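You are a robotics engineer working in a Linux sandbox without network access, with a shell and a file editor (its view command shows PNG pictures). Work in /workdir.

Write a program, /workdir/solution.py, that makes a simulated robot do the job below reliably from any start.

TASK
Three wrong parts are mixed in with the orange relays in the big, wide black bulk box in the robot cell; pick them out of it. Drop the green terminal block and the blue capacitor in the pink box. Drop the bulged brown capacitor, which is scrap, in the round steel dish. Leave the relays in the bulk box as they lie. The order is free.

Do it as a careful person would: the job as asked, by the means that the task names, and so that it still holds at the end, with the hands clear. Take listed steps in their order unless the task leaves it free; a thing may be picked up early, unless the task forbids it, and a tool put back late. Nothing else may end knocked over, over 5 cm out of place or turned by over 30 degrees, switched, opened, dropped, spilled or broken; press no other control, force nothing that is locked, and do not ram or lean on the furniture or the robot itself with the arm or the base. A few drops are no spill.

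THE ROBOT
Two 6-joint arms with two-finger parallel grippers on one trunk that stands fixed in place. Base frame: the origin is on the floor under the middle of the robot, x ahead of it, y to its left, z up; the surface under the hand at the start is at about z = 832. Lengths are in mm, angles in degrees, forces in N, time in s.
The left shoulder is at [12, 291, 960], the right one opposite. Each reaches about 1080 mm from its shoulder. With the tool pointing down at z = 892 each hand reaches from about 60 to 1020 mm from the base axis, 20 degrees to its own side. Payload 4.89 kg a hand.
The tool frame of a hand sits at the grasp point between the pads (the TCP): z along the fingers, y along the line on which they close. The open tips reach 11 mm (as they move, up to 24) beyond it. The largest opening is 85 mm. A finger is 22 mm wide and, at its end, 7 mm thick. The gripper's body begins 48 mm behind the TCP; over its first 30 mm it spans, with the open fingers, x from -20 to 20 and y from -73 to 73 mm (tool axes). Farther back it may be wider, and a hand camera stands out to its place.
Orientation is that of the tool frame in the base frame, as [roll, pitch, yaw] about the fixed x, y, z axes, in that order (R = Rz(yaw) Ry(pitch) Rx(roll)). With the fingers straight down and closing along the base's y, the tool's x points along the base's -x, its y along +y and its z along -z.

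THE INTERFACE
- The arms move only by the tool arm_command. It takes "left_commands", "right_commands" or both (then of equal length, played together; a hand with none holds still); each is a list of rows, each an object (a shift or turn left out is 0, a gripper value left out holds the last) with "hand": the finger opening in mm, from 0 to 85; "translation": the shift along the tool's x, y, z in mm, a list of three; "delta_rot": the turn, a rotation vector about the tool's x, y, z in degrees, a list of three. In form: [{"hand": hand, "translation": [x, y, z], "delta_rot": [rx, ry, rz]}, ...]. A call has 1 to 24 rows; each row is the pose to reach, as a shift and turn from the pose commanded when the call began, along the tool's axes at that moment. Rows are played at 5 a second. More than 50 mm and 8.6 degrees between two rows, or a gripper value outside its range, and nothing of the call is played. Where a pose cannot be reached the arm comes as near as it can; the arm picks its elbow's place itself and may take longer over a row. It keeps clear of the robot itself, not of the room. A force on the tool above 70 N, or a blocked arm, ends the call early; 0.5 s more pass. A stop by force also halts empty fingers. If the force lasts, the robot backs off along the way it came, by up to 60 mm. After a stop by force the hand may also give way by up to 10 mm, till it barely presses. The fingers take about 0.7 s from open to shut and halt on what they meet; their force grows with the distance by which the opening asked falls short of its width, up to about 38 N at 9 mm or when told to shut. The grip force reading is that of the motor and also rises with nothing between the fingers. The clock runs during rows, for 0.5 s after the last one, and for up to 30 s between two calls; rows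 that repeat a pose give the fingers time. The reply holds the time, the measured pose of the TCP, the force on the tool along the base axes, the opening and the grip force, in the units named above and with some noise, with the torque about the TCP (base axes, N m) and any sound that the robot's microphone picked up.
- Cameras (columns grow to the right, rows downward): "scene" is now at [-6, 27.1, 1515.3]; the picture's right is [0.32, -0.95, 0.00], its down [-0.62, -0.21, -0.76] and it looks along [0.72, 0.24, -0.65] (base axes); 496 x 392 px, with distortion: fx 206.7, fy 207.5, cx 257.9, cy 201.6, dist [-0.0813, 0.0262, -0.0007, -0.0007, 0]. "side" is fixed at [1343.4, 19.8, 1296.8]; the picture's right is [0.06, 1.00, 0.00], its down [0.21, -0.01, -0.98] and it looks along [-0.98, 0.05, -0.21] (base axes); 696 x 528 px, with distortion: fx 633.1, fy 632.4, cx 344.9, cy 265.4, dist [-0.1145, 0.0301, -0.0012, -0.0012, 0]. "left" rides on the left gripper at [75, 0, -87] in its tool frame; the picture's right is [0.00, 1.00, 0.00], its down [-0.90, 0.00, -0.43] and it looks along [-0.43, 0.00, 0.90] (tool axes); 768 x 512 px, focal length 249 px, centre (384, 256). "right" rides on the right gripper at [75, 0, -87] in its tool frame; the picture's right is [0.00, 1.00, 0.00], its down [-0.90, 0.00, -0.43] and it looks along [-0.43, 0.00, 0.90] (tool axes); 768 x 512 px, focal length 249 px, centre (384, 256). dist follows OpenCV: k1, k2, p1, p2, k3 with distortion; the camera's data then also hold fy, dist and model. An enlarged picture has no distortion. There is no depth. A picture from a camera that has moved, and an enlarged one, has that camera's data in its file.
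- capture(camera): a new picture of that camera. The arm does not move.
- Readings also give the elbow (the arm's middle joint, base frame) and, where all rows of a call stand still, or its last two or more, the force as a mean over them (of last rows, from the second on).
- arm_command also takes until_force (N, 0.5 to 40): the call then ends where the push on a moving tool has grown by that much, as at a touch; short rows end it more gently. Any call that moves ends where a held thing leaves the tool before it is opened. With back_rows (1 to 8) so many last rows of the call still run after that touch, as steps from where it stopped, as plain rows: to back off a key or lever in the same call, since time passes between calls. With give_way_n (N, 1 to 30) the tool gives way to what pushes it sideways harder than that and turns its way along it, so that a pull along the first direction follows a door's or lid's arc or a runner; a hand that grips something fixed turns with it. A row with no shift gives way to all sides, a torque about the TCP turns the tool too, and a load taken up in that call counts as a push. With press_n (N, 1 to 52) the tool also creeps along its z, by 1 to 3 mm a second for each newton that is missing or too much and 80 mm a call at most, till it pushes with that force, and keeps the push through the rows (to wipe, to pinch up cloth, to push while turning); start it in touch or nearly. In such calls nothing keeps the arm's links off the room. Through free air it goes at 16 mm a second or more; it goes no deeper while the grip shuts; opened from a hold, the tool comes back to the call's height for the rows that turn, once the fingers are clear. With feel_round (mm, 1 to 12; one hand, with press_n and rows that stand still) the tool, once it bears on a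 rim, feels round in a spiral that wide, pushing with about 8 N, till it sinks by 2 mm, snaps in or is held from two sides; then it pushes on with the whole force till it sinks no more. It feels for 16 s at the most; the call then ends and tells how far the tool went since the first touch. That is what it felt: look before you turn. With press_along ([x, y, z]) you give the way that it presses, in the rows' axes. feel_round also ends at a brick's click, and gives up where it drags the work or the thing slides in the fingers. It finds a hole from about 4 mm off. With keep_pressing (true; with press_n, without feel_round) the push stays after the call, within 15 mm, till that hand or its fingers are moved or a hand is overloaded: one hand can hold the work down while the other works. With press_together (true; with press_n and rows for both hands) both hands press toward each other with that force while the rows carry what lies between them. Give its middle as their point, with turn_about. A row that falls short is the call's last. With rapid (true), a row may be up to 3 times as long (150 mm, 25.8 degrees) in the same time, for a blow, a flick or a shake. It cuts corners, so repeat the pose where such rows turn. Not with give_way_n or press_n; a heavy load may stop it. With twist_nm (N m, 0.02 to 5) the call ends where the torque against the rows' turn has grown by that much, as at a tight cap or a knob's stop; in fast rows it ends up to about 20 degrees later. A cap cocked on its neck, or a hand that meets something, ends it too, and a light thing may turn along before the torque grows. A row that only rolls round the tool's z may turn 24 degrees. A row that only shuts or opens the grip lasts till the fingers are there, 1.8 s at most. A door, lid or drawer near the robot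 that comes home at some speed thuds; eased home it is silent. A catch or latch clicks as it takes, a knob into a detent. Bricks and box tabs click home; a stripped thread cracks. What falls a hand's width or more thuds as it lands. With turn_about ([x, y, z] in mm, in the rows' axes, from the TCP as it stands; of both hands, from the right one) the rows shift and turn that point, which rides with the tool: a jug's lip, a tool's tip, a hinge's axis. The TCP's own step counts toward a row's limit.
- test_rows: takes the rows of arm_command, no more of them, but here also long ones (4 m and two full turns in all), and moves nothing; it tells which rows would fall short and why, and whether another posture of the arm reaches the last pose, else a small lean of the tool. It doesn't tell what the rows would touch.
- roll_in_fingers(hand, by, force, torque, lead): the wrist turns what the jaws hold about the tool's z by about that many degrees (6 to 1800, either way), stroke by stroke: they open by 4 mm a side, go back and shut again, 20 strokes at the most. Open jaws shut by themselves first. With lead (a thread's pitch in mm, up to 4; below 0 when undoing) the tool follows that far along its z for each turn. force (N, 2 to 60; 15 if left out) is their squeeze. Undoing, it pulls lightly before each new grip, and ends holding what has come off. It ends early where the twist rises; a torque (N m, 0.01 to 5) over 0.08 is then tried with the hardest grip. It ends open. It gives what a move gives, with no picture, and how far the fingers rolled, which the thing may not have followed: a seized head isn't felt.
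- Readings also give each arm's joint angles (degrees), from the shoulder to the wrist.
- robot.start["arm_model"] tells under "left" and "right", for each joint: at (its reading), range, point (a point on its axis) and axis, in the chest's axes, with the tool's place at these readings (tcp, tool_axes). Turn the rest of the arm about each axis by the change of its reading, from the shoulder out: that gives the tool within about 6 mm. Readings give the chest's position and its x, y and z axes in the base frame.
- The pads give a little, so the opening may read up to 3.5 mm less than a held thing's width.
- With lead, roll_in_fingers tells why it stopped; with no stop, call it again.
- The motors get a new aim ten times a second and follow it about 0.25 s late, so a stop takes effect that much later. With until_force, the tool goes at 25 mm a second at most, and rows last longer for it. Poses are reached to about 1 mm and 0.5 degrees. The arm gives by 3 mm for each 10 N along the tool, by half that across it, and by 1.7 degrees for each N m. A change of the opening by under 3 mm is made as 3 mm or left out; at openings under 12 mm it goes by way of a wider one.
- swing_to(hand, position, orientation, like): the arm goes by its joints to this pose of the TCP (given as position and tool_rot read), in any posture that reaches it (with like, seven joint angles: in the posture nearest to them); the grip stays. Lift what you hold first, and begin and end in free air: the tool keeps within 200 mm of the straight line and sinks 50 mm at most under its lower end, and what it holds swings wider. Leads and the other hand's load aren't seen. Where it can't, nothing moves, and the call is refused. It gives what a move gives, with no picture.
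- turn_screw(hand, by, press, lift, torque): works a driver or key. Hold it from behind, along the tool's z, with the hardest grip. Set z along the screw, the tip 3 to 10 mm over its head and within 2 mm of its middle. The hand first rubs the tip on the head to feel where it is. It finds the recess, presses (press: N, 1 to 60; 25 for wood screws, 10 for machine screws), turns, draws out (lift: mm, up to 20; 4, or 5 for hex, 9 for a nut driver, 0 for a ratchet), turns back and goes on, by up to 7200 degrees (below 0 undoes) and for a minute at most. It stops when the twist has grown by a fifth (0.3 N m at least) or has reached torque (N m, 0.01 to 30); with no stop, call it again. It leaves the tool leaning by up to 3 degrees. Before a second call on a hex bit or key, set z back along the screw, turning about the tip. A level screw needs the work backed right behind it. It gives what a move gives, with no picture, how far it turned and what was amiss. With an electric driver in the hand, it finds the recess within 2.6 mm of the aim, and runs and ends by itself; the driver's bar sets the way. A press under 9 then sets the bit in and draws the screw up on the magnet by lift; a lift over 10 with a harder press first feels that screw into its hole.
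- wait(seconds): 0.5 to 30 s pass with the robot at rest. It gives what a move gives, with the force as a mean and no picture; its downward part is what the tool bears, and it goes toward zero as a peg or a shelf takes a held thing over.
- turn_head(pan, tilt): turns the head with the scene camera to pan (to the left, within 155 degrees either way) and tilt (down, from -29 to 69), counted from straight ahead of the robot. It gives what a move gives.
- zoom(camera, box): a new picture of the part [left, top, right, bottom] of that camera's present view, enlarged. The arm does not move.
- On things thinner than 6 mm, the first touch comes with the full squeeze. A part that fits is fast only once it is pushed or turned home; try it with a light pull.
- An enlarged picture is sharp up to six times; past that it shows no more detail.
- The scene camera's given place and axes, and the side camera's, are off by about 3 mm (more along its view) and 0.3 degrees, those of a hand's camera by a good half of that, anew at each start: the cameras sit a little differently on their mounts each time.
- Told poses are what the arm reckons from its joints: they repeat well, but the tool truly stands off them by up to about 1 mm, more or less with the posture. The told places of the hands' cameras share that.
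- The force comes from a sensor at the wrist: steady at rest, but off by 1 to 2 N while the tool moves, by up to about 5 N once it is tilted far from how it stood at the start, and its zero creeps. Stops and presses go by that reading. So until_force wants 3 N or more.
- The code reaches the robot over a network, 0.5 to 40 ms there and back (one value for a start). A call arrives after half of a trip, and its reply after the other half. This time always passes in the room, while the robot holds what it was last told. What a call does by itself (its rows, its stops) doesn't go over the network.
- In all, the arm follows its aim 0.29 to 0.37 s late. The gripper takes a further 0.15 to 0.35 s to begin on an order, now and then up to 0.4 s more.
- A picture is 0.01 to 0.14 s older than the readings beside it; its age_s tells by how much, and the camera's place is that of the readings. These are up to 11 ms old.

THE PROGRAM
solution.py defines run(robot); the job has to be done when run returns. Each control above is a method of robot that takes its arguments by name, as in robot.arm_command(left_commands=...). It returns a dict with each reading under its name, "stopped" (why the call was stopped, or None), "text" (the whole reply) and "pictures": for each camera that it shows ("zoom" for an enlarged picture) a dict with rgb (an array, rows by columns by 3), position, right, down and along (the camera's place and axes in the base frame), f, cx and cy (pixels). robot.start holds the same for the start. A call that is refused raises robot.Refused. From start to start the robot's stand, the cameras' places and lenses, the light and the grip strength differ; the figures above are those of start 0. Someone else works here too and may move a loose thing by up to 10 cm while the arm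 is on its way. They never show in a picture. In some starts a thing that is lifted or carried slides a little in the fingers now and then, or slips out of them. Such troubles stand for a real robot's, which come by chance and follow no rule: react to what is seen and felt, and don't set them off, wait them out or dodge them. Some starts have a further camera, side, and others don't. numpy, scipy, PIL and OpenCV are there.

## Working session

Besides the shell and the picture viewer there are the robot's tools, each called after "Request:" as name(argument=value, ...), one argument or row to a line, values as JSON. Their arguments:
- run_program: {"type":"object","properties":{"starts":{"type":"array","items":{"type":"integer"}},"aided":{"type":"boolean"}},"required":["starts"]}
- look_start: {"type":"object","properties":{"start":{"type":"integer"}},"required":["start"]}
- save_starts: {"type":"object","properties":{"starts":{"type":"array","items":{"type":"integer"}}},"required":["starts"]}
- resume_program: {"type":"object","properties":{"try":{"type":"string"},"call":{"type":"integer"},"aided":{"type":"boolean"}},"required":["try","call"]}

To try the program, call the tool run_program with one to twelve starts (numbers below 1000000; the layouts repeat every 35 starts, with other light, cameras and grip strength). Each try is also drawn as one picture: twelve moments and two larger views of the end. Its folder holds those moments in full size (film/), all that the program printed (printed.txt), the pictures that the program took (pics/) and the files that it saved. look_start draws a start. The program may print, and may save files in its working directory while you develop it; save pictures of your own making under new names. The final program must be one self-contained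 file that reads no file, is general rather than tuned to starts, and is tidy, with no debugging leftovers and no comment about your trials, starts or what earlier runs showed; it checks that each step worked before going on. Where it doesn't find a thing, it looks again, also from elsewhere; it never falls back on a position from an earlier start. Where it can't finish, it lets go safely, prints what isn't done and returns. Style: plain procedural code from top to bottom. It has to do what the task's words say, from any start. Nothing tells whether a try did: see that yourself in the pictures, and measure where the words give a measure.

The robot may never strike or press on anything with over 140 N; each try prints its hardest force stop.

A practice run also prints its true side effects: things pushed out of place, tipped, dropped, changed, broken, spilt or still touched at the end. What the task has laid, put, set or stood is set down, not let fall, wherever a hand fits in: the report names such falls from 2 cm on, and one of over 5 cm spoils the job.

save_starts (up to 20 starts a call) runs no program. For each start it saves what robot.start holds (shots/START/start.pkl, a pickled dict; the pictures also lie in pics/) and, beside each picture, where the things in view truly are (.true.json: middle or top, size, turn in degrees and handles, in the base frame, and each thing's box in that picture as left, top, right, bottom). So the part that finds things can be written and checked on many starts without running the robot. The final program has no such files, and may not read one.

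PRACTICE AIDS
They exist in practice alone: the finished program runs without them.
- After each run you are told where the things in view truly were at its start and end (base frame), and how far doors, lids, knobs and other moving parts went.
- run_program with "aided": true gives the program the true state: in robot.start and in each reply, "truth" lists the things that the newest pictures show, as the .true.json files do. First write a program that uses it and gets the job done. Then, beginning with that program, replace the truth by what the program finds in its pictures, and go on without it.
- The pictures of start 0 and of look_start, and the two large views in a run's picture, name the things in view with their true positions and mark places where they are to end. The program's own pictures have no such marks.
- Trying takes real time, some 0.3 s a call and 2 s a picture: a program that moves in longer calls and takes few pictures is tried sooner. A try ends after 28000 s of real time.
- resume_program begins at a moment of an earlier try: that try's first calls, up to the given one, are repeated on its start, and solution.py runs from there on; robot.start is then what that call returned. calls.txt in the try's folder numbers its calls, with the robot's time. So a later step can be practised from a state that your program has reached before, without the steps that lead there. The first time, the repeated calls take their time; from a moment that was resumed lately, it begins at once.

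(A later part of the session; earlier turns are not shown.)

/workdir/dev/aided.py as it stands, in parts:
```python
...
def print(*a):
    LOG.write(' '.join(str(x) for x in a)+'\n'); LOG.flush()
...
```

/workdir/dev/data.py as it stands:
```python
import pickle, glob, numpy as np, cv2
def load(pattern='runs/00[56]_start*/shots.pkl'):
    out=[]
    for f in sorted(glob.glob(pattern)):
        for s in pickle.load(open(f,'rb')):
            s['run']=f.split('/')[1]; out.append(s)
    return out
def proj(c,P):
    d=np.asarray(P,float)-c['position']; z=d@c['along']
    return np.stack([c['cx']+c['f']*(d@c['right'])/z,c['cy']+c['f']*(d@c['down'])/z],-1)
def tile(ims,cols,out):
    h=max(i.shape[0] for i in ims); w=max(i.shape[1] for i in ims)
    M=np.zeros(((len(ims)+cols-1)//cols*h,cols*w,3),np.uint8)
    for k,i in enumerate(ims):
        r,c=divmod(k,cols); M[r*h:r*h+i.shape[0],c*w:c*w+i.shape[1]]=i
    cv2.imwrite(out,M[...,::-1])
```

Request:
run_program(
  starts=[15,16,17,18,19,20,21,22,23,24,25,26],
  aided=true,
)

```text
start 15: the program ran to its end; ended at 65 s after 58 calls; force stops 0; side effects: none; picture: runs/007_start15/film.png
truly, at the start (base frame, mm): green terminal block middle [680.0, -120.0, 946.0], turned 90.0 degrees; pink antistatic box middle [758.0, 178.0, 988.0], turned 90.0 degrees; blue capacitor middle [634.0, -160.0, 949.0], turned 90.0 degrees; bulged brown capacitor middle [689.0, -185.0, 949.0], turned 90.0 degrees; steel dish middle [620.0, 50.0, 969.0], turned 90.0 degrees; orange relay middle [600.0, -255.0, 947.0], turned 171.0 degrees; orange relay middle [595.0, -93.0, 947.0], turned 4.0 degrees; orange relay middle [661.0, -259.0, 947.0], turned -113.0 degrees; black bulk box middle [700.0, -175.0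, 978.0], turned 90.0 degrees; orange relay middle [698.0, -252.0, 947.0], turned -75.0 degrees
truly, at the end (base frame, mm): green terminal block middle [778.0, 178.0, 971.0], turned 92.0 degrees; pink antistatic box middle [758.0, 178.0, 988.0], turned 90.0 degrees; blue capacitor middle [746.0, 178.0, 977.0], turned 88.0 degrees; bulged brown capacitor middle [620.0, 50.0, 957.0], turned 90.0 degrees; steel dish middle [620.0, 50.0, 969.0], turned 90.0 degrees; orange relay middle [595.0, -93.0, 947.0], turned 4.0 degrees; orange relay middle [739.0, -90.0, 947.0], turned -152.0 degrees; black bulk box middle [700.0, -175.0, 978.0], turned 90.0 degrees; orange relay middle [743.0, -130.0, 947.0], turned -89.0 degrees; orange relay middle [794.0, -103.0, 947.0], turned 148.0 degrees; orange relay middle [790.0, -151.0, 947.0], turned 177.0 degrees; orange relay middle [723.0, -232.0, 947.0], turned 96.0 degrees; orange relay middle [600.0, -255.0, 947.0], turned 171.0 degrees; orange relay middle [785.0, -197.0, 947.0], turned -112.0 degrees; orange relay middle [754.0, -221.0, 947.0], turned -98.0 degrees; orange relay middle [661.0, -259.0, 947.0], turned -113.0 degrees

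start 16: the program ran to its end; ended at 65 s after 58 calls; force stops 0; side effects: none; picture: runs/007_start16/film.png
truly, at the start (base frame, mm): green terminal block middle [680.0, -120.0, 946.0], turned 90.0 degrees; pink antistatic box middle [758.0, 178.0, 988.0], turned 90.0 degrees; blue capacitor middle [634.0, -160.0, 949.0], turned 90.0 degrees; bulged brown capacitor middle [689.0, -185.0, 949.0], turned 90.0 degrees; steel dish middle [620.0, 50.0, 969.0], turned 90.0 degrees; orange relay middle [600.0, -255.0, 947.0], turned 171.0 degrees; orange relay middle [595.0, -93.0, 947.0], turned 4.0 degrees; orange relay middle [661.0, -259.0, 947.0], turned -113.0 degrees
truly, at the end (base frame, mm): green terminal block middle [778.0, 177.0, 971.0], turned 91.0 degrees; pink antistatic box middle [758.0, 178.0, 988.0], turned 90.0 degrees; blue capacitor middle [744.0, 177.0, 977.0], turned 89.0 degrees; bulged brown capacitor middle [618.0, 50.0, 957.0], turned 90.0 degrees; steel dish middle [620.0, 50.0, 969.0], turned 90.0 degrees; orange relay middle [595.0, -93.0, 947.0], turned 4.0 degrees; orange relay middle [739.0, -90.0, 947.0], turned -152.0 degrees; black bulk box middle [700.0, -175.0, 978.0], turned 90.0 degrees; orange relay middle [743.0, -130.0, 947.0], turned -89.0 degrees; orange relay middle [794.0, -103.0, 947.0], turned 148.0 degrees; orange relay middle [790.0, -151.0, 947.0], turned 177.0 degrees; orange relay middle [723.0, -232.0, 947.0], turned 96.0 degrees; orange relay middle [600.0, -255.0, 947.0], turned 171.0 degrees; orange relay middle [785.0, -197.0, 947.0], turned -112.0 degrees; orange relay middle [754.0, -221.0, 947.0], turned -98.0 degrees; orange relay middle [661.0, -259.0, 947.0], turned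 -113.0 degrees

start 17: the program ran to its end; ended at 67 s after 58 calls; force stops 0; side effects: none; picture: runs/007_start17/film.png
truly, at the start (base frame, mm): green terminal block middle [680.0, -120.0, 946.0], turned 90.0 degrees; pink antistatic box middle [758.0, 178.0, 988.0], turned 90.0 degrees; blue capacitor middle [634.0, -160.0, 949.0], turned 90.0 degrees; bulged brown capacitor middle [689.0, -185.0, 949.0], turned 90.0 degrees; steel dish middle [620.0, 50.0, 969.0], turned 90.0 degrees; orange relay middle [595.0, -93.0, 947.0], turned 4.0 degrees; orange relay middle [600.0, -255.0, 947.0], turned 171.0 degrees
truly, at the end (base frame, mm): green terminal block middle [776.0, 177.0, 971.0], turned 89.0 degrees; pink antistatic box middle [758.0, 178.0, 988.0], turned 90.0 degrees; blue capacitor middle [745.0, 177.0, 977.0], turned 88.0 degrees; bulged brown capacitor middle [616.0, 46.0, 957.0], turned 86.0 degrees; steel dish middle [620.0, 50.0, 969.0], turned 90.0 degrees; orange relay middle [595.0, -93.0, 947.0], turned 4.0 degrees; orange relay middle [739.0, -90.0, 947.0], turned -152.0 degrees; black bulk box middle [700.0, -175.0, 978.0], turned 90.0 degrees; orange relay middle [743.0, -130.0, 947.0], turned -89.0 degrees; orange relay middle [794.0, -103.0, 947.0], turned 148.0 degrees; orange relay middle [790.0, -151.0, 947.0], turned 177.0 degrees; orange relay middle [723.0, -232.0, 947.0], turned 96.0 degrees; orange relay middle [600.0, -255.0, 947.0], turned 171.0 degrees; orange relay middle [785.0, -197.0, 947.0], turned -112.0 degrees; orange relay middle [754.0, -221.0, 947.0], turned -98.0 degrees; orange relay middle [661.0, -259.0, 947.0], turned -113.0 degrees

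start 18: the program ran to its end; ended at 69 s after 58 calls; force stops 0; side effects: none; picture: runs/007_start18/film.png
truly, at the start (base frame, mm): green terminal block middle [680.0, -120.0, 946.0], turned 90.0 degrees; pink antistatic box middle [758.0, 178.0, 988.0], turned 90.0 degrees; blue capacitor middle [634.0, -160.0, 949.0], turned 90.0 degrees; bulged brown capacitor middle [689.0, -185.0, 949.0], turned 90.0 degrees; steel dish middle [620.0, 50.0, 969.0], turned 90.0 degrees; orange relay middle [600.0, -255.0, 947.0], turned 171.0 degrees; orange relay middle [661.0, -259.0, 947.0], turned -113.0 degrees; orange relay middle [698.0, -252.0, 947.0], turned -75.0 degrees; orange relay middle [595.0, -93.0, 947.0], turned 4.0 degrees; black bulk box middle [700.0, -175.0, 978.0], turned 90.0 degrees; orange relay middle [723.0, -232.0, 947.0], turned 96.0 degrees; orange relay middle [751.0, -259.0, 947.0], turned -11.0 degrees; orange relay middle [754.0, -221.0, 947.0], turned -98.0 degrees; orange relay middle [743.0, -130.0, 947.0], turned -89.0 degrees; orange relay middle [790.0, -259.0, 947.0], turned 150.0 degrees; orange relay middle [785.0, -197.0, 947.0], turned -112.0 degrees
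truly, at the end (base frame, mm): green terminal block middle [776.0, 178.0, 972.0], turned 90.0 degrees; pink antistatic box middle [758.0, 178.0, 988.0], turned 90.0 degrees; blue capacitor middle [745.0, 178.0, 977.0], turned 88.0 degrees; bulged brown capacitor middle [622.0, 50.0, 957.0], turned 89.0 degrees; steel dish middle [620.0, 50.0, 969.0], turned 90.0 degrees; orange relay middle [595.0, -93.0, 947.0], turned 4.0 degrees; orange relay middle [739.0, -90.0, 947.0], turned -152.0 degrees; black bulk box middle [700.0, -175.0, 978.0], turned 90.0 degrees; orange relay middle [743.0, -130.0, 947.0], turned -89.0 degrees; orange relay middle [794.0, -103.0, 947.0], turned 148.0 degrees; orange relay middle [790.0, -151.0, 947.0], turned 177.0 degrees; orange relay middle [723.0, -232.0, 947.0], turned 96.0 degrees; orange relay middle [600.0, -255.0, 947.0], turned 171.0 degrees; orange relay middle [785.0, -197.0, 947.0], turned -112.0 degrees; orange relay middle [754.0, -221.0, 947.0], turned -98.0 degrees; orange relay middle [661.0, -259.0, 947.0], turned -113.0 degrees

start 19: the program ran to its end; ended at 86 s after 81 calls; force stops 0; side effects: none; picture: runs/007_start19/film.png
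truly, at the start (base frame, mm): green terminal block middle [680.0, -120.0, 946.0], turned 90.0 degrees; pink antistatic box middle [758.0, 178.0, 988.0], turned 90.0 degrees; blue capacitor middle [634.0, -160.0, 949.0], turned 90.0 degrees; bulged brown capacitor middle [689.0, -185.0, 949.0], turned 90.0 degrees; steel dish middle [620.0, 50.0, 969.0], turned 90.0 degrees
truly, at the end (base frame, mm): green terminal block middle [775.0, 178.0, 972.0], turned 91.0 degrees; pink antistatic box middle [758.0, 178.0, 988.0], turned 90.0 degrees; blue capacitor middle [724.0, -114.0, 949.0], turned -168.0 degrees; bulged brown capacitor middle [618.0, 50.0, 957.0], turned 89.0 degrees; steel dish middle [620.0, 50.0, 969.0], turned 90.0 degrees; orange relay middle [596.0, -93.0, 947.0], turned 4.0 degrees; orange relay middle [739.0, -86.0, 947.0], turned -141.0 degrees; black bulk box middle [700.0, -175.0, 978.0], turned 90.0 degrees; orange relay middle [747.0, -131.0, 947.0], turned -92.0 degrees; orange relay middle [794.0, -103.0, 947.0], turned 148.0 degrees; orange relay middle [790.0, -151.0, 947.0], turned 177.0 degrees; orange relay middle [724.0, -232.0, 947.0], turned 96.0 degrees; orange relay middle [600.0, -255.0, 947.0], turned 171.0 degrees; orange relay middle [785.0, -197.0, 947.0], turned -112.0 degrees; orange relay middle [754.0, -221.0, 947.0], turned -98.0 degrees; orange relay middle [661.0, -259.0, 947.0], turned -113.0 degrees

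start 20: the program ran to its end; ended at 67 s after 58 calls; force stops 0; side effects: none; picture: runs/007_start20/film.png
truly, at the start (base frame, mm): green terminal block middle [680.0, -120.0, 946.0], turned 90.0 degrees; pink antistatic box middle [758.0, 178.0, 988.0], turned 90.0 degrees; blue capacitor middle [634.0, -160.0, 949.0], turned 90.0 degrees; bulged brown capacitor middle [689.0, -185.0, 949.0], turned 90.0 degrees; steel dish middle [620.0, 50.0, 969.0], turned 90.0 degrees; orange relay middle [595.0, -93.0, 947.0], turned 4.0 degrees; orange relay middle [600.0, -255.0, 947.0], turned 171.0 degrees; orange relay middle [661.0, -259.0, 947.0], turned -113.0 degrees; black bulk box middle [700.0, -175.0, 978.0], turned 90.0 degrees; orange relay middle [698.0, -252.0, 947.0], turned -75.0 degrees; orange relay middle [723.0, -232.0, 947.0], turned 96.0 degrees; orange relay middle [743.0, -130.0, 947.0], turned -89.0 degrees; orange relay middle [739.0, -90.0, 947.0], turned -152.0 degrees; orange relay middle [754.0, -221.0, 947.0], turned -98.0 degrees; orange relay middle [751.0, -259.0, 947.0], turned -11.0 degrees; orange relay middle [785.0, -197.0, 947.0], turned -112.0 degrees
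truly, at the end (base frame, mm): green terminal block middle [778.0, 178.0, 971.0], turned 90.0 degrees; pink antistatic box middle [758.0, 178.0, 988.0], turned 90.0 degrees; blue capacitor middle [744.0, 178.0, 977.0], turned 88.0 degrees; bulged brown capacitor middle [618.0, 51.0, 957.0], turned 92.0 degrees; steel dish middle [620.0, 50.0, 969.0], turned 90.0 degrees; orange relay middle [595.0, -93.0, 947.0], turned 4.0 degrees; orange relay middle [739.0, -90.0, 947.0], turned -152.0 degrees; black bulk box middle [700.0, -175.0, 978.0], turned 90.0 degrees; orange relay middle [743.0, -130.0, 947.0], turned -89.0 degrees; orange relay middle [794.0, -103.0, 947.0], turned 148.0 degrees; orange relay middle [790.0, -151.0, 947.0], turned 177.0 degrees; orange relay middle [723.0, -232.0, 947.0], turned 96.0 degrees; orange relay middle [600.0, -255.0, 947.0], turned 171.0 degrees; orange relay middle [785.0, -197.0, 947.0], turned -112.0 degrees; orange relay middle [754.0, -221.0, 947.0], turned -98.0 degrees; orange relay middle [661.0, -259.0, 947.0], turned -113.0 degrees

start 21: the program ran to its end; ended at 65 s after 58 calls; force stops 0; side effects: none; picture: runs/007_start21/film.png
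truly, at the start (base frame, mm): green terminal block middle [680.0, -120.0, 946.0], turned 90.0 degrees; pink antistatic box middle [758.0, 178.0, 988.0], turned 90.0 degrees; blue capacitor middle [634.0, -160.0, 949.0], turned 90.0 degrees; bulged brown capacitor middle [689.0, -185.0, 949.0], turned 90.0 degrees; steel dish middle [620.0, 50.0, 969.0], turned 90.0 degrees; orange relay middle [600.0, -255.0, 947.0], turned 171.0 degrees; orange relay middle [595.0, -93.0, 947.0], turned 4.0 degrees; orange relay middle [661.0, -259.0, 947.0], turned -113.0 degrees; black bulk box middle [700.0, -175.0, 978.0], turned 90.0 degrees; orange relay middle [698.0, -252.0, 947.0], turned -75.0 degrees; orange relay middle [723.0, -232.0, 947.0], turned 96.0 degrees
truly, at the end (base frame, mm): green terminal block middle [776.0, 178.0, 972.0], turned 90.0 degrees; pink antistatic box middle [758.0, 178.0, 988.0], turned 90.0 degrees; blue capacitor middle [745.0, 178.0, 977.0], turned 88.0 degrees; bulged brown capacitor middle [618.0, 50.0, 957.0], turned 90.0 degrees; steel dish middle [620.0, 50.0, 969.0], turned 90.0 degrees; orange relay middle [595.0, -93.0, 947.0], turned 4.0 degrees; orange relay middle [739.0, -90.0, 947.0], turned -152.0 degrees; black bulk box middle [700.0, -175.0, 978.0], turned 90.0 degrees; orange relay middle [743.0, -130.0, 947.0], turned -89.0 degrees; orange relay middle [794.0, -103.0, 947.0], turned 148.0 degrees; orange relay middle [790.0, -151.0, 947.0], turned 177.0 degrees; orange relay middle [723.0, -232.0, 947.0], turned 96.0 degrees; orange relay middle [600.0, -255.0, 947.0], turned 171.0 degrees; orange relay middle [785.0, -197.0, 947.0], turned -112.0 degrees; orange relay middle [754.0, -221.0, 947.0], turned -98.0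 degrees; orange relay middle [661.0, -259.0, 947.0], turned -113.0 degrees

start 22: the program ran to its end; ended at 66 s after 58 calls; force stops 0; side effects: none; picture: runs/007_start22/film.png
truly, at the start (base frame, mm): green terminal block middle [680.0, -120.0, 946.0], turned 90.0 degrees; pink antistatic box middle [758.0, 178.0, 988.0], turned 90.0 degrees; blue capacitor middle [634.0, -160.0, 949.0], turned 90.0 degrees; bulged brown capacitor middle [689.0, -185.0, 949.0], turned 90.0 degrees; steel dish middle [620.0, 50.0, 969.0], turned 90.0 degrees; orange relay middle [600.0, -254.0, 947.0], turned 171.0 degrees; orange relay middle [596.0, -92.0, 947.0], turned 4.0 degrees; orange relay middle [661.0, -258.0, 947.0], turned -113.0 degrees; black bulk box middle [700.0, -175.0, 978.0], turned 90.0 degrees; orange relay middle [698.0, -252.0, 947.0], turned -75.0 degrees; orange relay middle [724.0, -232.0, 947.0], turned 96.0 degrees
truly, at the end (base frame, mm): green terminal block middle [776.0, 178.0, 972.0], turned 90.0 degrees; pink antistatic box middle [758.0, 178.0, 988.0], turned 90.0 degrees; blue capacitor middle [743.0, 178.0, 977.0], turned 88.0 degrees; bulged brown capacitor middle [621.0, 51.0, 957.0], turned 89.0 degrees; steel dish middle [620.0, 50.0, 969.0], turned 90.0 degrees; orange relay middle [596.0, -92.0, 947.0], turned 4.0 degrees; orange relay middle [739.0, -89.0, 947.0], turned -152.0 degrees; black bulk box middle [700.0, -175.0, 978.0], turned 90.0 degrees; orange relay middle [743.0, -130.0, 947.0], turned -89.0 degrees; orange relay middle [794.0, -102.0, 947.0], turned 148.0 degrees; orange relay middle [790.0, -151.0, 947.0], turned 177.0 degrees; orange relay middle [724.0, -232.0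, 947.0], turned 96.0 degrees; orange relay middle [600.0, -254.0, 947.0], turned 171.0 degrees; orange relay middle [785.0, -197.0, 947.0], turned -112.0 degrees; orange relay middle [754.0, -221.0, 947.0], turned -98.0 degrees; orange relay middle [661.0, -258.0, 947.0], turned -113.0 degrees

start 23: the program ran to its end; ended at 82 s after 81 calls; force stops 0; side effects: none; picture: runs/007_start23/film.png
truly, at the start (base frame, mm): green terminal block middle [680.0, -120.0, 946.0], turned 90.0 degrees; pink antistatic box middle [758.0, 178.0, 988.0], turned 90.0 degrees; blue capacitor middle [634.0, -160.0, 949.0], turned 90.0 degrees; bulged brown capacitor middle [689.0, -185.0, 949.0], turned 90.0 degrees; steel dish middle [620.0, 50.0, 969.0], turned 90.0 degrees; orange relay middle [596.0, -92.0, 947.0], turned 4.0 degrees; orange relay middle [600.0, -254.0, 947.0], turned 171.0 degrees; orange relay middle [661.0, -258.0, 947.0], turned -113.0 degrees; black bulk box middle [700.0, -175.0, 978.0], turned 90.0 degrees; orange relay middle [698.0, -252.0, 947.0], turned -75.0 degrees; orange relay middle [724.0, -232.0, 947.0], turned 96.0 degrees; orange relay middle [739.0, -89.0, 947.0], turned -152.0 degrees; orange relay middle [743.0, -130.0, 947.0], turned -89.0 degrees; orange relay middle [754.0, -221.0, 947.0], turned -98.0 degrees; orange relay middle [751.0, -258.0, 947.0], turned -11.0 degrees
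truly, at the end (base frame, mm): green terminal block middle [633.0, -95.0, 946.0], turned 88.0 degrees; pink antistatic box middle [758.0, 178.0, 988.0], turned 90.0 degrees; blue capacitor middle [744.0, 178.0, 977.0], turned 89.0 degrees; bulged brown capacitor middle [618.0, 51.0, 957.0], turned 88.0 degrees; steel dish middle [620.0, 50.0, 969.0], turned 90.0 degrees; orange relay middle [596.0, -90.0, 947.0], turned 4.0 degrees; orange relay middle [739.0, -88.0, 947.0], turned -153.0 degrees; black bulk box middle [700.0, -173.0, 978.0], turned 90.0 degrees; orange relay middle [743.0, -129.0, 947.0], turned -89.0 degrees; orange relay middle [794.0, -102.0, 947.0], turned 148.0 degrees; orange relay middle [790.0, -150.0, 947.0], turned 177.0 degrees; orange relay middle [723.0, -230.0, 947.0], turned 96.0 degrees; orange relay middle [599.0, -252.0, 947.0], turned 170.0 degrees; orange relay middle [785.0, -196.0, 947.0], turned -113.0 degrees; orange relay middle [753.0, -220.0, 947.0], turned -98.0 degrees; orange relay middle [661.0, -257.0, 947.0], turned -114.0 degrees

start 24: the program ran to its end; ended at 66 s after 58 calls; force stops 0; side effects: none; picture: runs/007_start24/film.png
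truly, at the start (base frame, mm): green terminal block middle [680.0, -120.0, 946.0], turned 90.0 degrees; pink antistatic box middle [758.0, 178.0, 988.0], turned 90.0 degrees; blue capacitor middle [634.0, -160.0, 949.0], turned 90.0 degrees; bulged brown capacitor middle [689.0, -185.0, 949.0], turned 90.0 degrees; steel dish middle [620.0, 50.0, 969.0], turned 90.0 degrees; orange relay middle [600.0, -255.0, 947.0], turned 171.0 degrees; orange relay middle [595.0, -93.0, 947.0], turned 4.0 degrees; orange relay middle [661.0, -259.0, 947.0], turned -113.0 degrees; black bulk box middle [700.0, -175.0, 978.0], turned 90.0 degrees; orange relay middle [698.0, -252.0, 947.0], turned -75.0 degrees; orange relay middle [723.0, -232.0, 947.0], turned 96.0 degrees; orange relay middle [743.0, -130.0, 947.0], turned -89.0 degrees; orange relay middle [739.0, -90.0, 947.0], turned -152.0 degrees; orange relay middle [754.0, -221.0, 947.0], turned -98.0 degrees; orange relay middle [751.0, -259.0, 947.0], turned -11.0 degrees
truly, at the end (base frame, mm): green terminal block middle [776.0, 179.0, 972.0], turned 89.0 degrees; pink antistatic box middle [758.0, 178.0, 988.0], turned 90.0 degrees; blue capacitor middle [743.0, 178.0, 977.0], turned 88.0 degrees; bulged brown capacitor middle [623.0, 50.0, 957.0], turned 90.0 degrees; steel dish middle [620.0, 50.0, 969.0], turned 90.0 degrees; orange relay middle [595.0, -93.0, 947.0], turned 4.0 degrees; orange relay middle [739.0, -90.0, 947.0], turned -152.0 degrees; black bulk box middle [700.0, -175.0, 978.0], turned 90.0 degrees; orange relay middle [743.0, -130.0, 947.0], turned -89.0 degrees; orange relay middle [794.0, -103.0, 947.0], turned 148.0 degrees; orange relay middle [790.0, -151.0, 947.0], turned 177.0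 degrees; orange relay middle [723.0, -232.0, 947.0], turned 96.0 degrees; orange relay middle [600.0, -255.0, 947.0], turned 171.0 degrees; orange relay middle [785.0, -197.0, 947.0], turned -112.0 degrees; orange relay middle [754.0, -221.0, 947.0], turned -98.0 degrees; orange relay middle [661.0, -258.0, 947.0], turned -113.0 degrees

start 25: the program ran to its end; ended at 83 s after 81 calls; force stops 0; side effects: none; picture: runs/007_start25/film.png
truly, at the start (base frame, mm): green terminal block middle [680.0, -120.0, 946.0], turned 90.0 degrees; pink antistatic box middle [758.0, 178.0, 988.0], turned 90.0 degrees; blue capacitor middle [634.0, -160.0, 949.0], turned 90.0 degrees; bulged brown capacitor middle [689.0, -185.0, 949.0], turned 90.0 degrees; steel dish middle [620.0, 50.0, 969.0], turned 90.0 degrees; orange relay middle [600.0, -255.0, 947.0], turned 171.0 degrees; orange relay middle [661.0, -259.0, 947.0], turned -113.0 degrees; orange relay middle [595.0, -93.0, 947.0], turned 4.0 degrees; orange relay middle [698.0, -252.0, 947.0], turned -75.0 degrees; black bulk box middle [700.0, -175.0, 978.0], turned 90.0 degrees; orange relay middle [723.0, -232.0, 947.0], turned 96.0 degrees; orange relay middle [751.0, -259.0, 947.0], turned -11.0 degrees; orange relay middle [754.0, -221.0, 947.0], turned -98.0 degrees; orange relay middle [743.0, -130.0, 947.0], turned -89.0 degrees; orange relay middle [790.0, -259.0, 947.0], turned 150.0 degrees; orange relay middle [785.0, -197.0, 947.0], turned -112.0 degrees
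truly, at the end (base frame, mm): green terminal block middle [591.0, -130.0, 946.0], turned 103.0 degrees; pink antistatic box middle [758.0, 178.0, 988.0], turned 90.0 degrees; blue capacitor middle [747.0, 178.0, 977.0], turned 89.0 degrees; bulged brown capacitor middle [617.0, 50.0, 957.0], turned 91.0 degrees; steel dish middle [620.0, 50.0, 969.0], turned 90.0 degrees; orange relay middle [599.0, -103.0, 947.0], turned 4.0 degrees; orange relay middle [739.0, -90.0, 947.0], turned -152.0 degrees; black bulk box middle [700.0, -175.0, 978.0], turned 90.0 degrees; orange relay middle [743.0, -130.0, 947.0], turned -89.0 degrees; orange relay middle [794.0, -103.0, 947.0], turned 148.0 degrees; orange relay middle [790.0, -151.0, 947.0], turned 177.0 degrees; orange relay middle [724.0, -232.0, 947.0], turned 96.0 degrees; orange relay middle [600.0, -255.0, 947.0], turned 171.0 degrees; orange relay middle [785.0, -197.0, 947.0], turned -112.0 degrees; orange relay middle [754.0, -221.0, 947.0], turned -98.0 degrees; orange relay middle [661.0, -259.0, 947.0], turned -113.0 degrees

start 26: the program ran to its end; ended at 62 s after 58 calls; force stops 0; side effects: none; picture: runs/007_start26/film.png
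truly, at the start (base frame, mm): green terminal block middle [680.0, -120.0, 946.0], turned 90.0 degrees; pink antistatic box middle [758.0, 178.0, 988.0], turned 90.0 degrees; blue capacitor middle [634.0, -160.0, 949.0], turned 90.0 degrees; bulged brown capacitor middle [689.0, -185.0, 949.0], turned 90.0 degrees; steel dish middle [620.0, 50.0, 969.0], turned 90.0 degrees; orange relay middle [600.0, -255.0, 947.0], turned 171.0 degrees; orange relay middle [595.0, -93.0, 947.0], turned 4.0 degrees; orange relay middle [661.0, -259.0, 947.0], turned -113.0 degrees; black bulk box middle [700.0, -175.0, 978.0], turned 90.0 degrees; orange relay middle [698.0, -252.0, 947.0], turned -75.0 degrees; orange relay middle [723.0, -232.0, 947.0], turned 96.0 degrees; orange relay middle [743.0, -130.0, 947.0], turned -89.0 degrees; orange relay middle [739.0, -90.0, 947.0], turned -152.0 degrees; orange relay middle [754.0, -221.0, 947.0], turned -98.0 degrees; orange relay middle [751.0, -259.0, 947.0], turned -11.0 degrees
truly, at the end (base frame, mm): green terminal block middle [776.0, 178.0, 971.0], turned 91.0 degrees; pink antistatic box middle [758.0, 178.0, 988.0], turned 90.0 degrees; blue capacitor middle [745.0, 179.0, 977.0], turned 89.0 degrees; bulged brown capacitor middle [617.0, 50.0, 957.0], turned 93.0 degrees; steel dish middle [620.0, 50.0, 969.0], turned 90.0 degrees; orange relay middle [595.0, -93.0, 947.0], turned 4.0 degrees; orange relay middle [739.0, -90.0, 947.0], turned -152.0 degrees; black bulk box middle [700.0, -175.0, 978.0], turned 90.0 degrees; orange relay middle [743.0, -130.0, 947.0], turned -89.0 degrees; orange relay middle [794.0, -103.0, 947.0], turned 148.0 degrees; orange relay middle [790.0, -151.0, 947.0], turned 177.0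 degrees; orange relay middle [723.0, -232.0, 947.0], turned 96.0 degrees; orange relay middle [600.0, -255.0, 947.0], turned 171.0 degrees; orange relay middle [785.0, -197.0, 947.0], turned -112.0 degrees; orange relay middle [754.0, -221.0, 947.0], turned -98.0 degrees; orange relay middle [661.0, -258.0, 947.0], turned -113.0 degrees
```

```bash
cd /workdir; for f in runs/007*/log.txt; do echo $f; grep -E "MOVED|LOST|left the|sound" $f | cut -c1-220; done; cat > /tmp/g.py <<'E'
import glob,re,numpy as np
for f in sorted(glob.glob('runs/00[567]*/log.txt')):
    prev=None
    for l in open(f):
        if 'attempt' in l: prev=None
        m=re.search(r'in hand \(array\(\[(.*?)\]',l)
        if m:
            v=np.array([float(x) for x in m.group(1).split(',')])
            if prev is not None and 2<np.linalg.norm(v-prev)<40: print(f,prev,v)
            prev=v
E
python3 /tmp/g.py
```

```text
runs/007_start15/log.txt
runs/007_start16/log.txt
runs/007_start17/log.txt
runs/007_start18/log.txt
runs/007_start19/log.txt
   MOVED blue capacitor [634.0, -160.0, 949.0] -> [711.0, -116.0, 949.0] 1.0 90 during down tcp [ 634.5 -160.8  990.5]
   MOVED blue capacitor [711.0, -116.0, 949.0] -> [721.0, -113.0, 949.0] -174.0 90 during back tcp [ 633.3 -159.7 1080.1]
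   LOST at [ 720.5 -100.6 1078.5] now {'name': 'blue capacitor', 'centre': [721.0, -113.0, 949.0], 'size': [18.0, 18.0, 28.0], 'yaw': -170.0, 'tilt': 90, 'foot_top_z': [938.0, 960.0]}
   LOST at [ 717.9  -99.6 1078.8] now {'name': 'blue capacitor', 'centre': [723.0, -114.0, 949.0], 'size': [18.0, 18.0, 28.0], 'yaw': -169.0, 'tilt': 90, 'foot_top_z': [938.0, 960.0]}
   LOST at [ 720.4 -100.5 1078.3] now {'name': 'blue capacitor', 'centre': [724.0, -114.0, 949.0], 'size': [18.0, 18.0, 28.0], 'yaw': -168.0, 'tilt': 90, 'foot_top_z': [938.0, 960.0]}
runs/007_start20/log.txt
runs/007_start21/log.txt
runs/007_start22/log.txt
runs/007_start23/log.txt
   MOVED green terminal block [680.0, -120.0, 946.0] -> [634.0, -98.0, 946.0] 89.0 90 during down tcp [ 679.9 -120.2  989.9]
   LOST at [ 633.   -96.8 1079.4] now {'name': 'green terminal block', 'centre': [633.0, -97.0, 946.0], 'size': [23.0, 13.0, 20.0], 'yaw': 89.0, 'tilt': 90, 'foot_top_z': [940.0, 953.0]}
   LOST at [ 632.8  -96.7 1079.5] now {'name': 'green terminal block', 'centre': [633.0, -96.0, 946.0], 'size': [23.0, 13.0, 20.0], 'yaw': 89.0, 'tilt': 90, 'foot_top_z': [940.0, 953.0]}
   LOST at [ 632.9  -95.8 1080. ] now {'name': 'green terminal block', 'centre': [633.0, -95.0, 946.0], 'size': [23.0, 13.0, 20.0], 'yaw': 88.0, 'tilt': 90, 'foot_top_z': [940.0, 953.0]}
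runs/007_start24/log.txt
runs/007_start25/log.txt
   MOVED green terminal block [680.0, -120.0, 946.0] -> [620.0, -125.0, 946.0] 105.0 90 during down tcp [ 679.3 -120.8  990.1]
   MOVED green terminal block [620.0, -125.0, 946.0] -> [591.0, -128.0, 946.0] 106.0 90 during back tcp [ 679.8 -119.  1079.7]
   LOST at [ 590.9 -128.4 1080. ] now {'name': 'green terminal block', 'centre': [591.0, -128.0, 946.0], 'size': [23.0, 13.0, 20.0], 'yaw': 106.0, 'tilt': 90, 'foot_top_z': [940.0, 953.0]}
   LOST at [ 590.7 -127.8 1079.9] now {'name': 'green terminal block', 'centre': [591.0, -128.0, 946.0], 'size': [23.0, 13.0, 20.0], 'yaw': 106.0, 'tilt': 90, 'foot_top_z': [940.0, 953.0]}
   LOST at [ 590.8 -127.8 1077.8] now {'name': 'green terminal block', 'centre': [591.0, -130.0, 946.0], 'size': [23.0, 13.0, 20.0], 'yaw': 103.0, 'tilt': 90, 'foot_top_z': [940.0, 953.0]}
runs/007_start26/log.txt
runs/006_start11/log.txt [ 0.  -1.  18.4] [ 0.2 -0.5 21. ]
runs/006_start11/log.txt [ 0.2 -0.5 21. ] [-0.2 -1.5 23.5]
runs/006_start11/log.txt [-0.1 -1.  17.4] [ 0.7 -1.3 20.1]
runs/006_start12/log.txt [-0.4 -0.4 19.1] [ 0.3 -0.2 22.6]
runs/006_start13/log.txt [ 0.5  0.2 18. ] [ 0.4 -0.7 21.9]
runs/006_start13/log.txt [ 0.2 -0.  16.4] [-0.9 -0.8 17.9]
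runs/006_start4/log.txt [ 0.2  0.4 20.1] [-0.1 -0.3 23.1]
runs/007_start23/log.txt [ 0.3 -0.2 15.7] [ 0.   0.3 18.4]
runs/007_start23/log.txt [-0.2  0.3 18.1] [ 1.2  0.2 20.2]
```

```bash
cd /workdir; for r in 006_start11 006_start12 006_start13 006_start4 007_start23; do echo $r; grep -E "attempt|in hand|grip" runs/$r/log.txt | sed 's/in hand (array//; s/terminal block//; s/capacitor//' | tr -s ' ' | tr '\n' ' ' | sed 's/green/\ngreen/g; s/blue/\nblue/g; s/bulged/\n/g' | cut -c1-260; echo; done; cat > /tmp/g.py <<'E'
import sys; sys.path.insert(0,'dev')
from data import *
L=load('runs/007_start1[56]/shots.pkl')
ims=[]
for s in L:
    if s['tag'] in('zoom head','over2','zoom hover bulged brown capacitor'): ims.append(s['pic']['rgb'])
tile([cv2.resize(i,None,fx=.8,fy=.8,interpolation=cv2.INTER_AREA) if i.shape[1]>600 else i for i in ims],3,'/tmp/v/a.png')
E
python3 /tmp/g.py
```

```text
006_start11

green attempt 0 [ 680. -120. 946.] yaw 0.0 lean 0 0  grip 22.8 32.5 [0.0, -0.2, 0.4]  ([ 0. , -1. , 18.4]), 90.0, 90, 22.8)  ([ 0.2, -0.5, 21. ]), 90.0, 90, 22.8)  ([-0.2, -1.5, 23.5]), 90.0, 90, 22.8)  ([ 0.3, -1.2, 23.9]), 90.0, 90, 22.8) 
blue attempt 0 [ 634. -160. 949.] yaw 0.0 lean 0 0  grip 17.2 31.4 [-0.3, 0.3, 0.4]  ([ 0. , -0.4, 16.3]), 90.0, 90, 17.2)  ([-0.1, -0.6, 16.2]), 90.0, 90, 17.2)  ([-1.2, -0.5, 16.6]), 90.0, 90, 17.2)  ([-0.7, -1. , 16.2]), 90.0, 90, 17.2) 
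 brown attempt 0 [ 689. -185. 949.] yaw 0.0 lean 9 0  grip 17.7 30.7 [0.5, 0.1, 0.5]  ([-0.1, -1. , 17.4]), 90.0, 90, 17.7)  ([ 0.7, -1.3, 20.1]), 89.0, 88, 17.2)  ([ 0.6, -0.8, 20.2]), 92.0, 97, 17.2)  ([-0.3, -0.2, 20.5]), 92.0, 97, 17.2) 

006_start12

green attempt 0 [ 730. -170. 946.] yaw 0.0 lean 12 0  grip 23.0 33.7 [-0.8, 1.4, -0.2]  ([-0.7, 0.3, 20. ]), 91.0, 90, 23.0)  ([-0.5, 0.4, 20. ]), 91.0, 91, 23.0)  ([-0.7, -0.5, 20.7]), 90.0, 102, 23.0)  ([-0.7, -0.1, 20.1]), 91.0, 102, 23.0) 
blue attempt 0 [ 684. -210. 949.] yaw 0.0 lean 12 0  grip 17.3 30.5 [-1.2, 0.7, 0.0]  ([ 0.1, 0.2, 18.5]), 90.0, 90, 17.3)  ([-0.4, -0.4, 19.1]), 90.0, 90, 17.3)  ([ 0.3, -0.2, 22.6]), 87.0, 100, 17.3)  ([ 0.2, -0.1, 22.3]), 88.0, 100, 17.3) 
 brown attempt 0 [ 739. -235. 949.] yaw 0.0 lean 15 9  grip 18.0 28.0 [-1.3, 1.1, -0.7]  ([-0.2, 0.1, 21.8]), 88.0, 90, 18.0)  ([-0.8, -0.4, 22.1]), 89.0, 90, 18.0)  ([ 0. , 0. , 22.4]), 93.0, 105, 18.0)  ([-0.5, -0.4, 22.2]), 93.0, 105, 18.0) 

006_start13

green attempt 0 [ 680. -120. 946.] yaw 0.0 lean 0 0 
green attempt 1 [ 639. -121. 946.] yaw 1.0 lean 0 0  grip 23.1 39.8 [0.2, 0.2, 1.1]  ([-0.1, 0.2, 19.2]), 91.0, 90, 23.1)  ([ 0.5, 0.2, 18. ]), 91.0, 90, 23.1)  ([ 0.4, -0.7, 21.9]), 90.0, 90, 22.8)  ([ 0.2, -0.2, 21.7]), 90.0, 90, 22.8) 
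blue attempt 0 [ 634. -163. 949.] yaw 0.0 lean 0 0  grip 17.2 36.3 [-0.3, 0.2, 0.7]  ([-0.1, -0.8, 16.1]), 90.0, 90, 17.2)  ([ 0.2, -0. , 16.4]), 90.0, 90, 17.2)  ([-0.9, -0.8, 17.9]), 90.0, 90, 17.2)  ([-0.2, -1. , 16.9]), 90.0, 90, 17.2) 
 brown attempt 0 [ 689. -185. 949.] yaw 0.0 lean 9 0  grip 17.7 35.4 [0.0, -0.7, 0.2]  ([-0.6, -0.7, 17.8]), 90.0, 90, 17.7)  ([-1. , -0.2, 17.7]), 90.0, 90, 17.7)  ([-0.8, -0.3, 18. ]), 93.0, 99, 17.7)  ([-1. , -0.5, 18.5]), 93.0, 99, 17.7) 

006_start4

green attempt 0 [ 730. -170. 946.] yaw 0.0 lean 12 0  grip 22.6 19.7 [-1.0, -0.3, -0.4]  ([-0.4, -0.4, 20.3]), 90.0, 90, 22.6)  ([ 0.2, 0.4, 20.1]), 90.0, 90, 22.6)  ([-0.1, -0.3, 23.1]), 90.0, 102, 22.6)  ([ 0.1, 0.7, 23.6]), 90.0, 102, 22.6) 
blue attempt 0 [ 684. -210. 949.] yaw 0.0 lean 12 0  grip 17.2 17.1 [-0.8, 0.1, -0.1]  ([-0.2, 0.1, 18.9]), 90.0, 90, 17.2)  ([-0.7, 0.2, 19. ]), 90.0, 90, 17.2)  ([-0.5, 0. , 19.1]), 87.0, 102, 17.2)  ([-0. , -0.1, 18.4]), 87.0, 102, 17.2) 
 brown attempt 0 [ 739. -235. 949.] yaw 0.0 lean 15 9  grip 17.6 19.6 [-1.6, 0.0, -0.1]  ([ 0.2, 0.2, 22. ]), 88.0, 89, 17.6)  ([ 0. , 0.5, 21.3]), 88.0, 90, 17.6)  ([ 0.2, -0.1, 22.3]), 93.0, 104, 17.6)  ([ 0.2, 0.2, 21.6]), 93.0, 104, 17.6) 

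007_start23

green attempt 0 [ 680. -120. 946.] yaw 0.0 lean 0 0 
green attempt 1 [633. -97. 946.] yaw -1.0 lean 0 0  grip 12.4 0.1 [-0.3, 0.1, -0.1]  ([ 0.6, 0.5, 55.3]), 89.0, 90, 12.4)  ([ -0. , 0.5, 133.4]), 89.0, 90, 12.4) 
green attempt 2 [633. -97. 946.] yaw -1.0 lean 0 0  grip 13.3 0.0 [-0.2, 0.7, -0.1]  ([ 0.6, 1.8, 54.6]), 89.0, 90, 13.3)  ([ 0. , 1.2, 133.5]), 89.0, 90, 13.3) 
green attempt 3 [633. -96. 946.] yaw -1.0 lean 0 0  grip 12.7 0.2 [0.5, 0.0, 0.0]  ([-0.6, 1.6, 55. ]), 88.0, 90, 12.7)  ([ -0.3, 0.6, 134. ]), 88.0, 90, 12.7) 
blue attempt 0 [ 634. -158. 949.] yaw 0.0 lean 0 0  grip 17.1 21.1 [0.4, 0.1, 0.8]  ([ 0.1, -0.2, 15.6]), 90.0, 90, 17.1)  ([ 0.3, -0.2, 15.7]), 90.0, 90, 17.1)  ([ 0. , 0.3, 18.4]), 90.0, 90, 17.1)  ([ 0.2, -0.1, 17.4]), 90.0, 90, 17.1) 
 brown attempt 0 [ 689. -183. 949.] yaw 0.0 lean 9 0  grip 17.1 20.6 [0.4, 0.2, 2.5]  ([-0.2, 0.3, 18.1]), 90.0, 90, 17.1)  ([ 1.2, 0.2, 20.2]), 89.0, 86, 17.1)  ([ 0.7, 0.1, 19.9]), 91.0, 94, 17.1)  ([ 0.5, -0.3, 21.1]), 91.0, 94, 17.1) 
```

View /tmp/v/a.png

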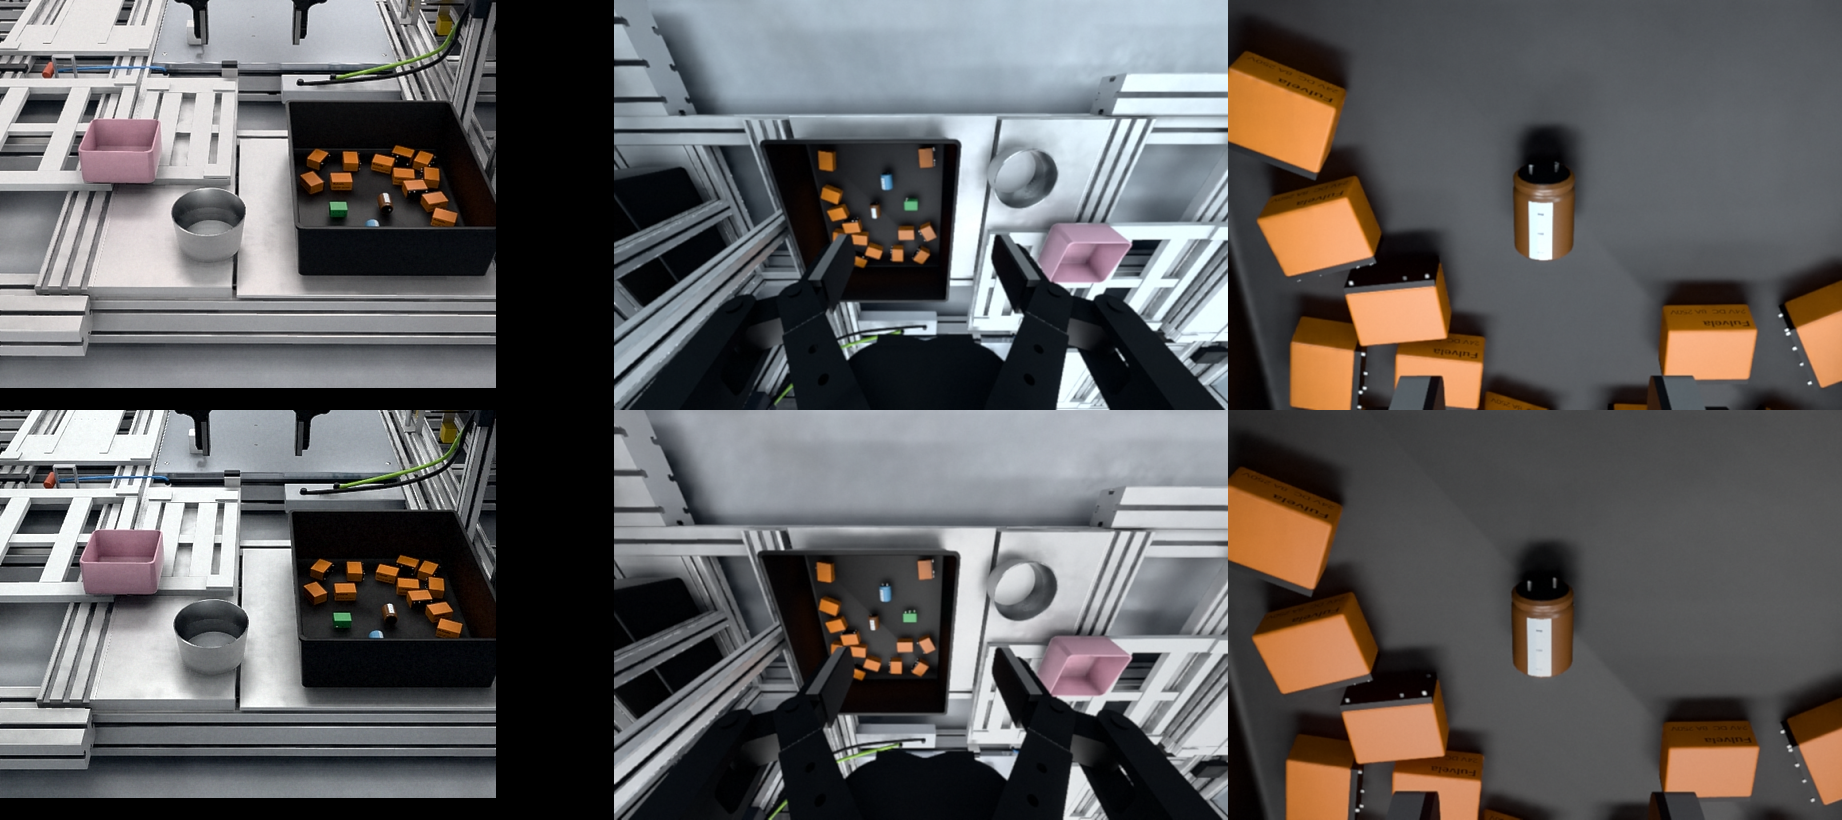

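```bash
cd /workdir; cat > /tmp/g.py <<'E'
import sys; sys.path.insert(0,'dev')
from data import *
L=load('runs/00[567]_start*/shots.pkl')
def gains(rgb):
    a=rgb.reshape(-1,3)[::7].astype(float); v=a.max(1); s=1-a.min(1)/np.maximum(v,1)
    k=(v>70)&(v<235)&(s<0.35)
    g=np.median(a[k]/a[k].mean(1,keepdims=True),0); return g
for run in sorted(set(s['run'] for s in L))[:12]:
    print(run,' '.join('%s %.2f/%.2f'%(s['tag'][:5],*gains(s['pic']['rgb'])[[0,2]]) for s in L if s['run']==run and s['tag'][:5] in('start','over','hover','above'))[:150])
st={}
G={}
for s in L:
    if s['tag']=='over': G[s['run']]=gains(s['pic']['rgb'])
for s in L:
    if s['tag'].split()[0] not in ('over','over2','hover','zoom','grasp','after','end') or 'head' in s['tag']: continue
    im=s['pic']['rgb'].astype(np.float32)/G[s['run']].astype(np.float32)/255
    hsv=cv2.cvtColor(cv2.GaussianBlur(im,(0,0),.8),cv2.COLOR_RGB2HSV)
    for t in s['truth']:
        c=np.array(t['centre'])
        if t['name'] in('black bulk box','steel dish','narrow white tray'):
            if t['name']!='black bulk box': continue
            c=c+[-40,-35,-38]
        P=c+np.array([[a,b,6] for a in(-6,-2,2,6) for b in (-6,-3,0,3,6)])
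        uv=proj(s['pic'],P).round().astype(int)
        if uv.min()<0 or uv[:,0].max()>=768 or uv[:,1].max()>=(280 if 'zoom' not in s['tag'] else 450): continue
        x=hsv[uv[:,1],uv[:,0]]
        if 'cap' in t['name']: x=x[np.argsort(-x[:,1])[:8]]
        st.setdefault((t['name'],s['tag'].split()[0]),[]).append(np.median(x,0))
for k in sorted(st):
    a=np.array(st[k])
    if len(a)>8: print(k,len(a),*[np.percentile(a[:,i],[3,50,97]).round(2 if i else 0) for i in range(3)])
E
python3 /tmp/g.py
```

```text
005_start0 start 0.95/1.04 over 0.95/1.04 hover 0.97/1.02 above 0.97/1.02 hover 0.95/1.04 above 0.97/1.02 hover 0.97/1.03 above 0.95/1.04
005_start1 start 0.93/1.08 over 0.93/1.08 hover 0.94/1.07 above 0.94/1.07 hover 0.93/1.08 above 0.94/1.07 hover 0.93/1.08 hover 0.93/1.08 hover 0.93/1.08 hover 0
005_start2 start 1.02/0.97 over 1.02/0.97 hover 1.04/0.95 above 1.04/0.95 hover 1.02/0.96 above 1.04/0.95 hover 1.04/0.95 above 1.02/0.96
006_start10 start 1.06/0.97 over 1.06/0.97 hover 1.07/0.95 above 1.07/0.95 hover 1.06/0.96 above 1.07/0.95 hover 1.07/0.95 above 1.06/0.96
006_start11 start 0.99/1.02 over 1.00/1.02 hover 1.00/1.01 above 1.01/1.00 hover 1.00/1.01 above 1.00/1.01 hover 1.01/1.00 above 1.00/1.01
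006_start12 start 1.01/0.98 over 1.01/0.98 hover 1.02/0.97 above 1.03/0.97 hover 1.01/0.98 above 1.03/0.97 hover 1.02/0.97 above 1.02/0.97
006_start13 start 0.95/1.05 over 0.95/1.05 hover 0.97/1.04 hover 0.96/1.05 above 0.97/1.03 hover 0.95/1.05 above 0.97/1.03 hover 0.97/1.04 above 0.95/1.05
006_start14 start 0.94/1.06 over 0.94/1.06 hover 0.95/1.05 above 0.95/1.05 hover 0.94/1.06 hover 0.95/1.05 hover 0.94/1.06 hover 0.95/1.05 above 0.96/1.04 hover 0
006_start3 start 0.92/1.08 over 0.92/1.08 hover 0.93/1.07 above 0.93/1.07 hover 0.92/1.08 above 0.93/1.07 hover 0.93/1.07 above 0.92/1.08
006_start4 start 0.95/1.06 over 0.95/1.06 hover 0.96/1.04 above 0.97/1.04 hover 0.95/1.06 above 0.96/1.05 hover 0.96/1.04 above 0.95/1.06
006_start5 start 1.00/0.99 over 1.00/0.99 hover 1.01/0.98 above 1.01/0.98 hover 1.00/0.99 above 1.01/0.98 hover 1.01/0.98 above 1.00/0.99
006_start6 start 0.97/1.04 over 0.97/1.04 hover 0.98/1.03 above 0.98/1.03 hover 0.97/1.03 above 0.98/1.03 hover 0.98/1.03 above 0.97/1.03
('black bulk box', 'after') 27 [  8.  29. 350.] [0.1  0.28 0.57] [0.07 0.09 0.12]
('black bulk box', 'end') 27 [  7.  31. 329.] [0.05 0.15 0.38] [0.09 0.15 0.2 ]
('black bulk box', 'grasp') 53 [ 13.  22. 220.] [0.03 0.09 0.14] [0.28 0.38 0.47]
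('black bulk box', 'hover') 94 [ 12.  29. 346.] [0.02 0.08 0.23] [0.15 0.24 0.33]
('black bulk box', 'over') 27 [  8.  33. 333.] [0.05 0.15 0.41] [0.09 0.15 0.19]
('black bulk box', 'over2') 12 [ 13.  26. 349.] [0.05 0.09 0.16] [0.17 0.26 0.29]
('black bulk box', 'zoom') 36 [  9.  26. 330.] [0.02 0.08 0.18] [0.15 0.35 0.41]
('blue capacitor', 'after') 26 [204. 205. 208.] [0.38 0.45 0.51] [0.4  0.56 0.69]
('blue capacitor', 'grasp') 25 [185. 203. 205.] [0.25 0.38 0.48] [0.68 0.9  1.  ]
('blue capacitor', 'hover') 71 [201. 202. 203.] [0.39 0.47 0.55] [0.53 0.69 0.85]
('blue capacitor', 'over') 27 [201. 202. 203.] [0.37 0.45 0.55] [0.54 0.68 0.79]
('blue capacitor', 'over2') 12 [201. 202. 203.] [0.44 0.46 0.48] [0.61 0.74 0.82]
('blue capacitor', 'zoom') 46 [201. 202. 204.] [0.35 0.46 0.53] [0.56 0.78 0.95]
('bulged brown capacitor', 'after') 27 [17. 25. 28.] [0.4  0.55 0.73] [0.25 0.31 0.44]
('bulged brown capacitor', 'end') 27 [15. 23. 25.] [0.15 0.25 0.41] [0.31 0.42 0.54]
('bulged brown capacitor', 'hover') 57 [22. 26. 28.] [0.46 0.64 0.76] [0.32 0.4  0.48]
('bulged brown capacitor', 'over') 27 [23. 25. 28.] [0.31 0.55 0.78] [0.33 0.42 0.53]
('bulged brown capacitor', 'over2') 12 [23. 25. 27.] [0.34 0.56 0.64] [0.37 0.44 0.5 ]
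('bulged brown capacitor', 'zoom') 36 [24. 27. 29.] [0.47 0.7  0.79] [0.28 0.48 0.67]
('green terminal block', 'after') 52 [120. 126. 231.] [0.3  0.36 0.45] [0.11 0.61 0.72]
('green terminal block', 'grasp') 10 [127. 130. 134.] [0.32 0.35 0.5 ] [0.38 0.59 0.92]
('green terminal block', 'hover') 43 [125. 128. 133.] [0.34 0.38 0.46] [0.54 0.66 0.82]
('green terminal block', 'over') 27 [126. 129. 131.] [0.37 0.4  0.42] [0.6  0.72 0.79]
('green terminal block', 'over2') 12 [124. 127. 131.] [0.33 0.35 0.39] [0.67 0.79 0.88]
('green terminal block', 'zoom') 32 [124. 127. 130.] [0.33 0.35 0.4 ] [0.59 0.79 0.99]
('orange relay', 'after') 286 [ 20.  46. 344.] [0.11 0.32 0.96] [0.04 0.1  0.92]
('orange relay', 'end') 169 [21. 27. 30.] [0.49 0.8  0.91] [0.65 0.84 1.05]
('orange relay', 'grasp') 155 [ 20.  29. 215.] [0.21 0.74 0.97] [0.11 0.77 1.06]
('orange relay', 'hover') 443 [22. 26. 30.] [0.56 0.77 0.9 ] [0.54 0.81 0.99]
('orange relay', 'over') 169 [21. 27. 30.] [0.5  0.8  0.92] [0.64 0.84 0.99]
('orange relay', 'over2') 48 [21. 27. 29.] [0.52 0.79 0.87] [0.65 0.83 0.99]
('orange relay', 'zoom') 172 [21. 24. 29.] [0.51 0.65 0.88] [0.59 0.87 1.03]
('pink antistatic box', 'after') 50 [121. 235. 349.] [0.22 0.26 0.38] [0.35 0.52 0.73]
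```

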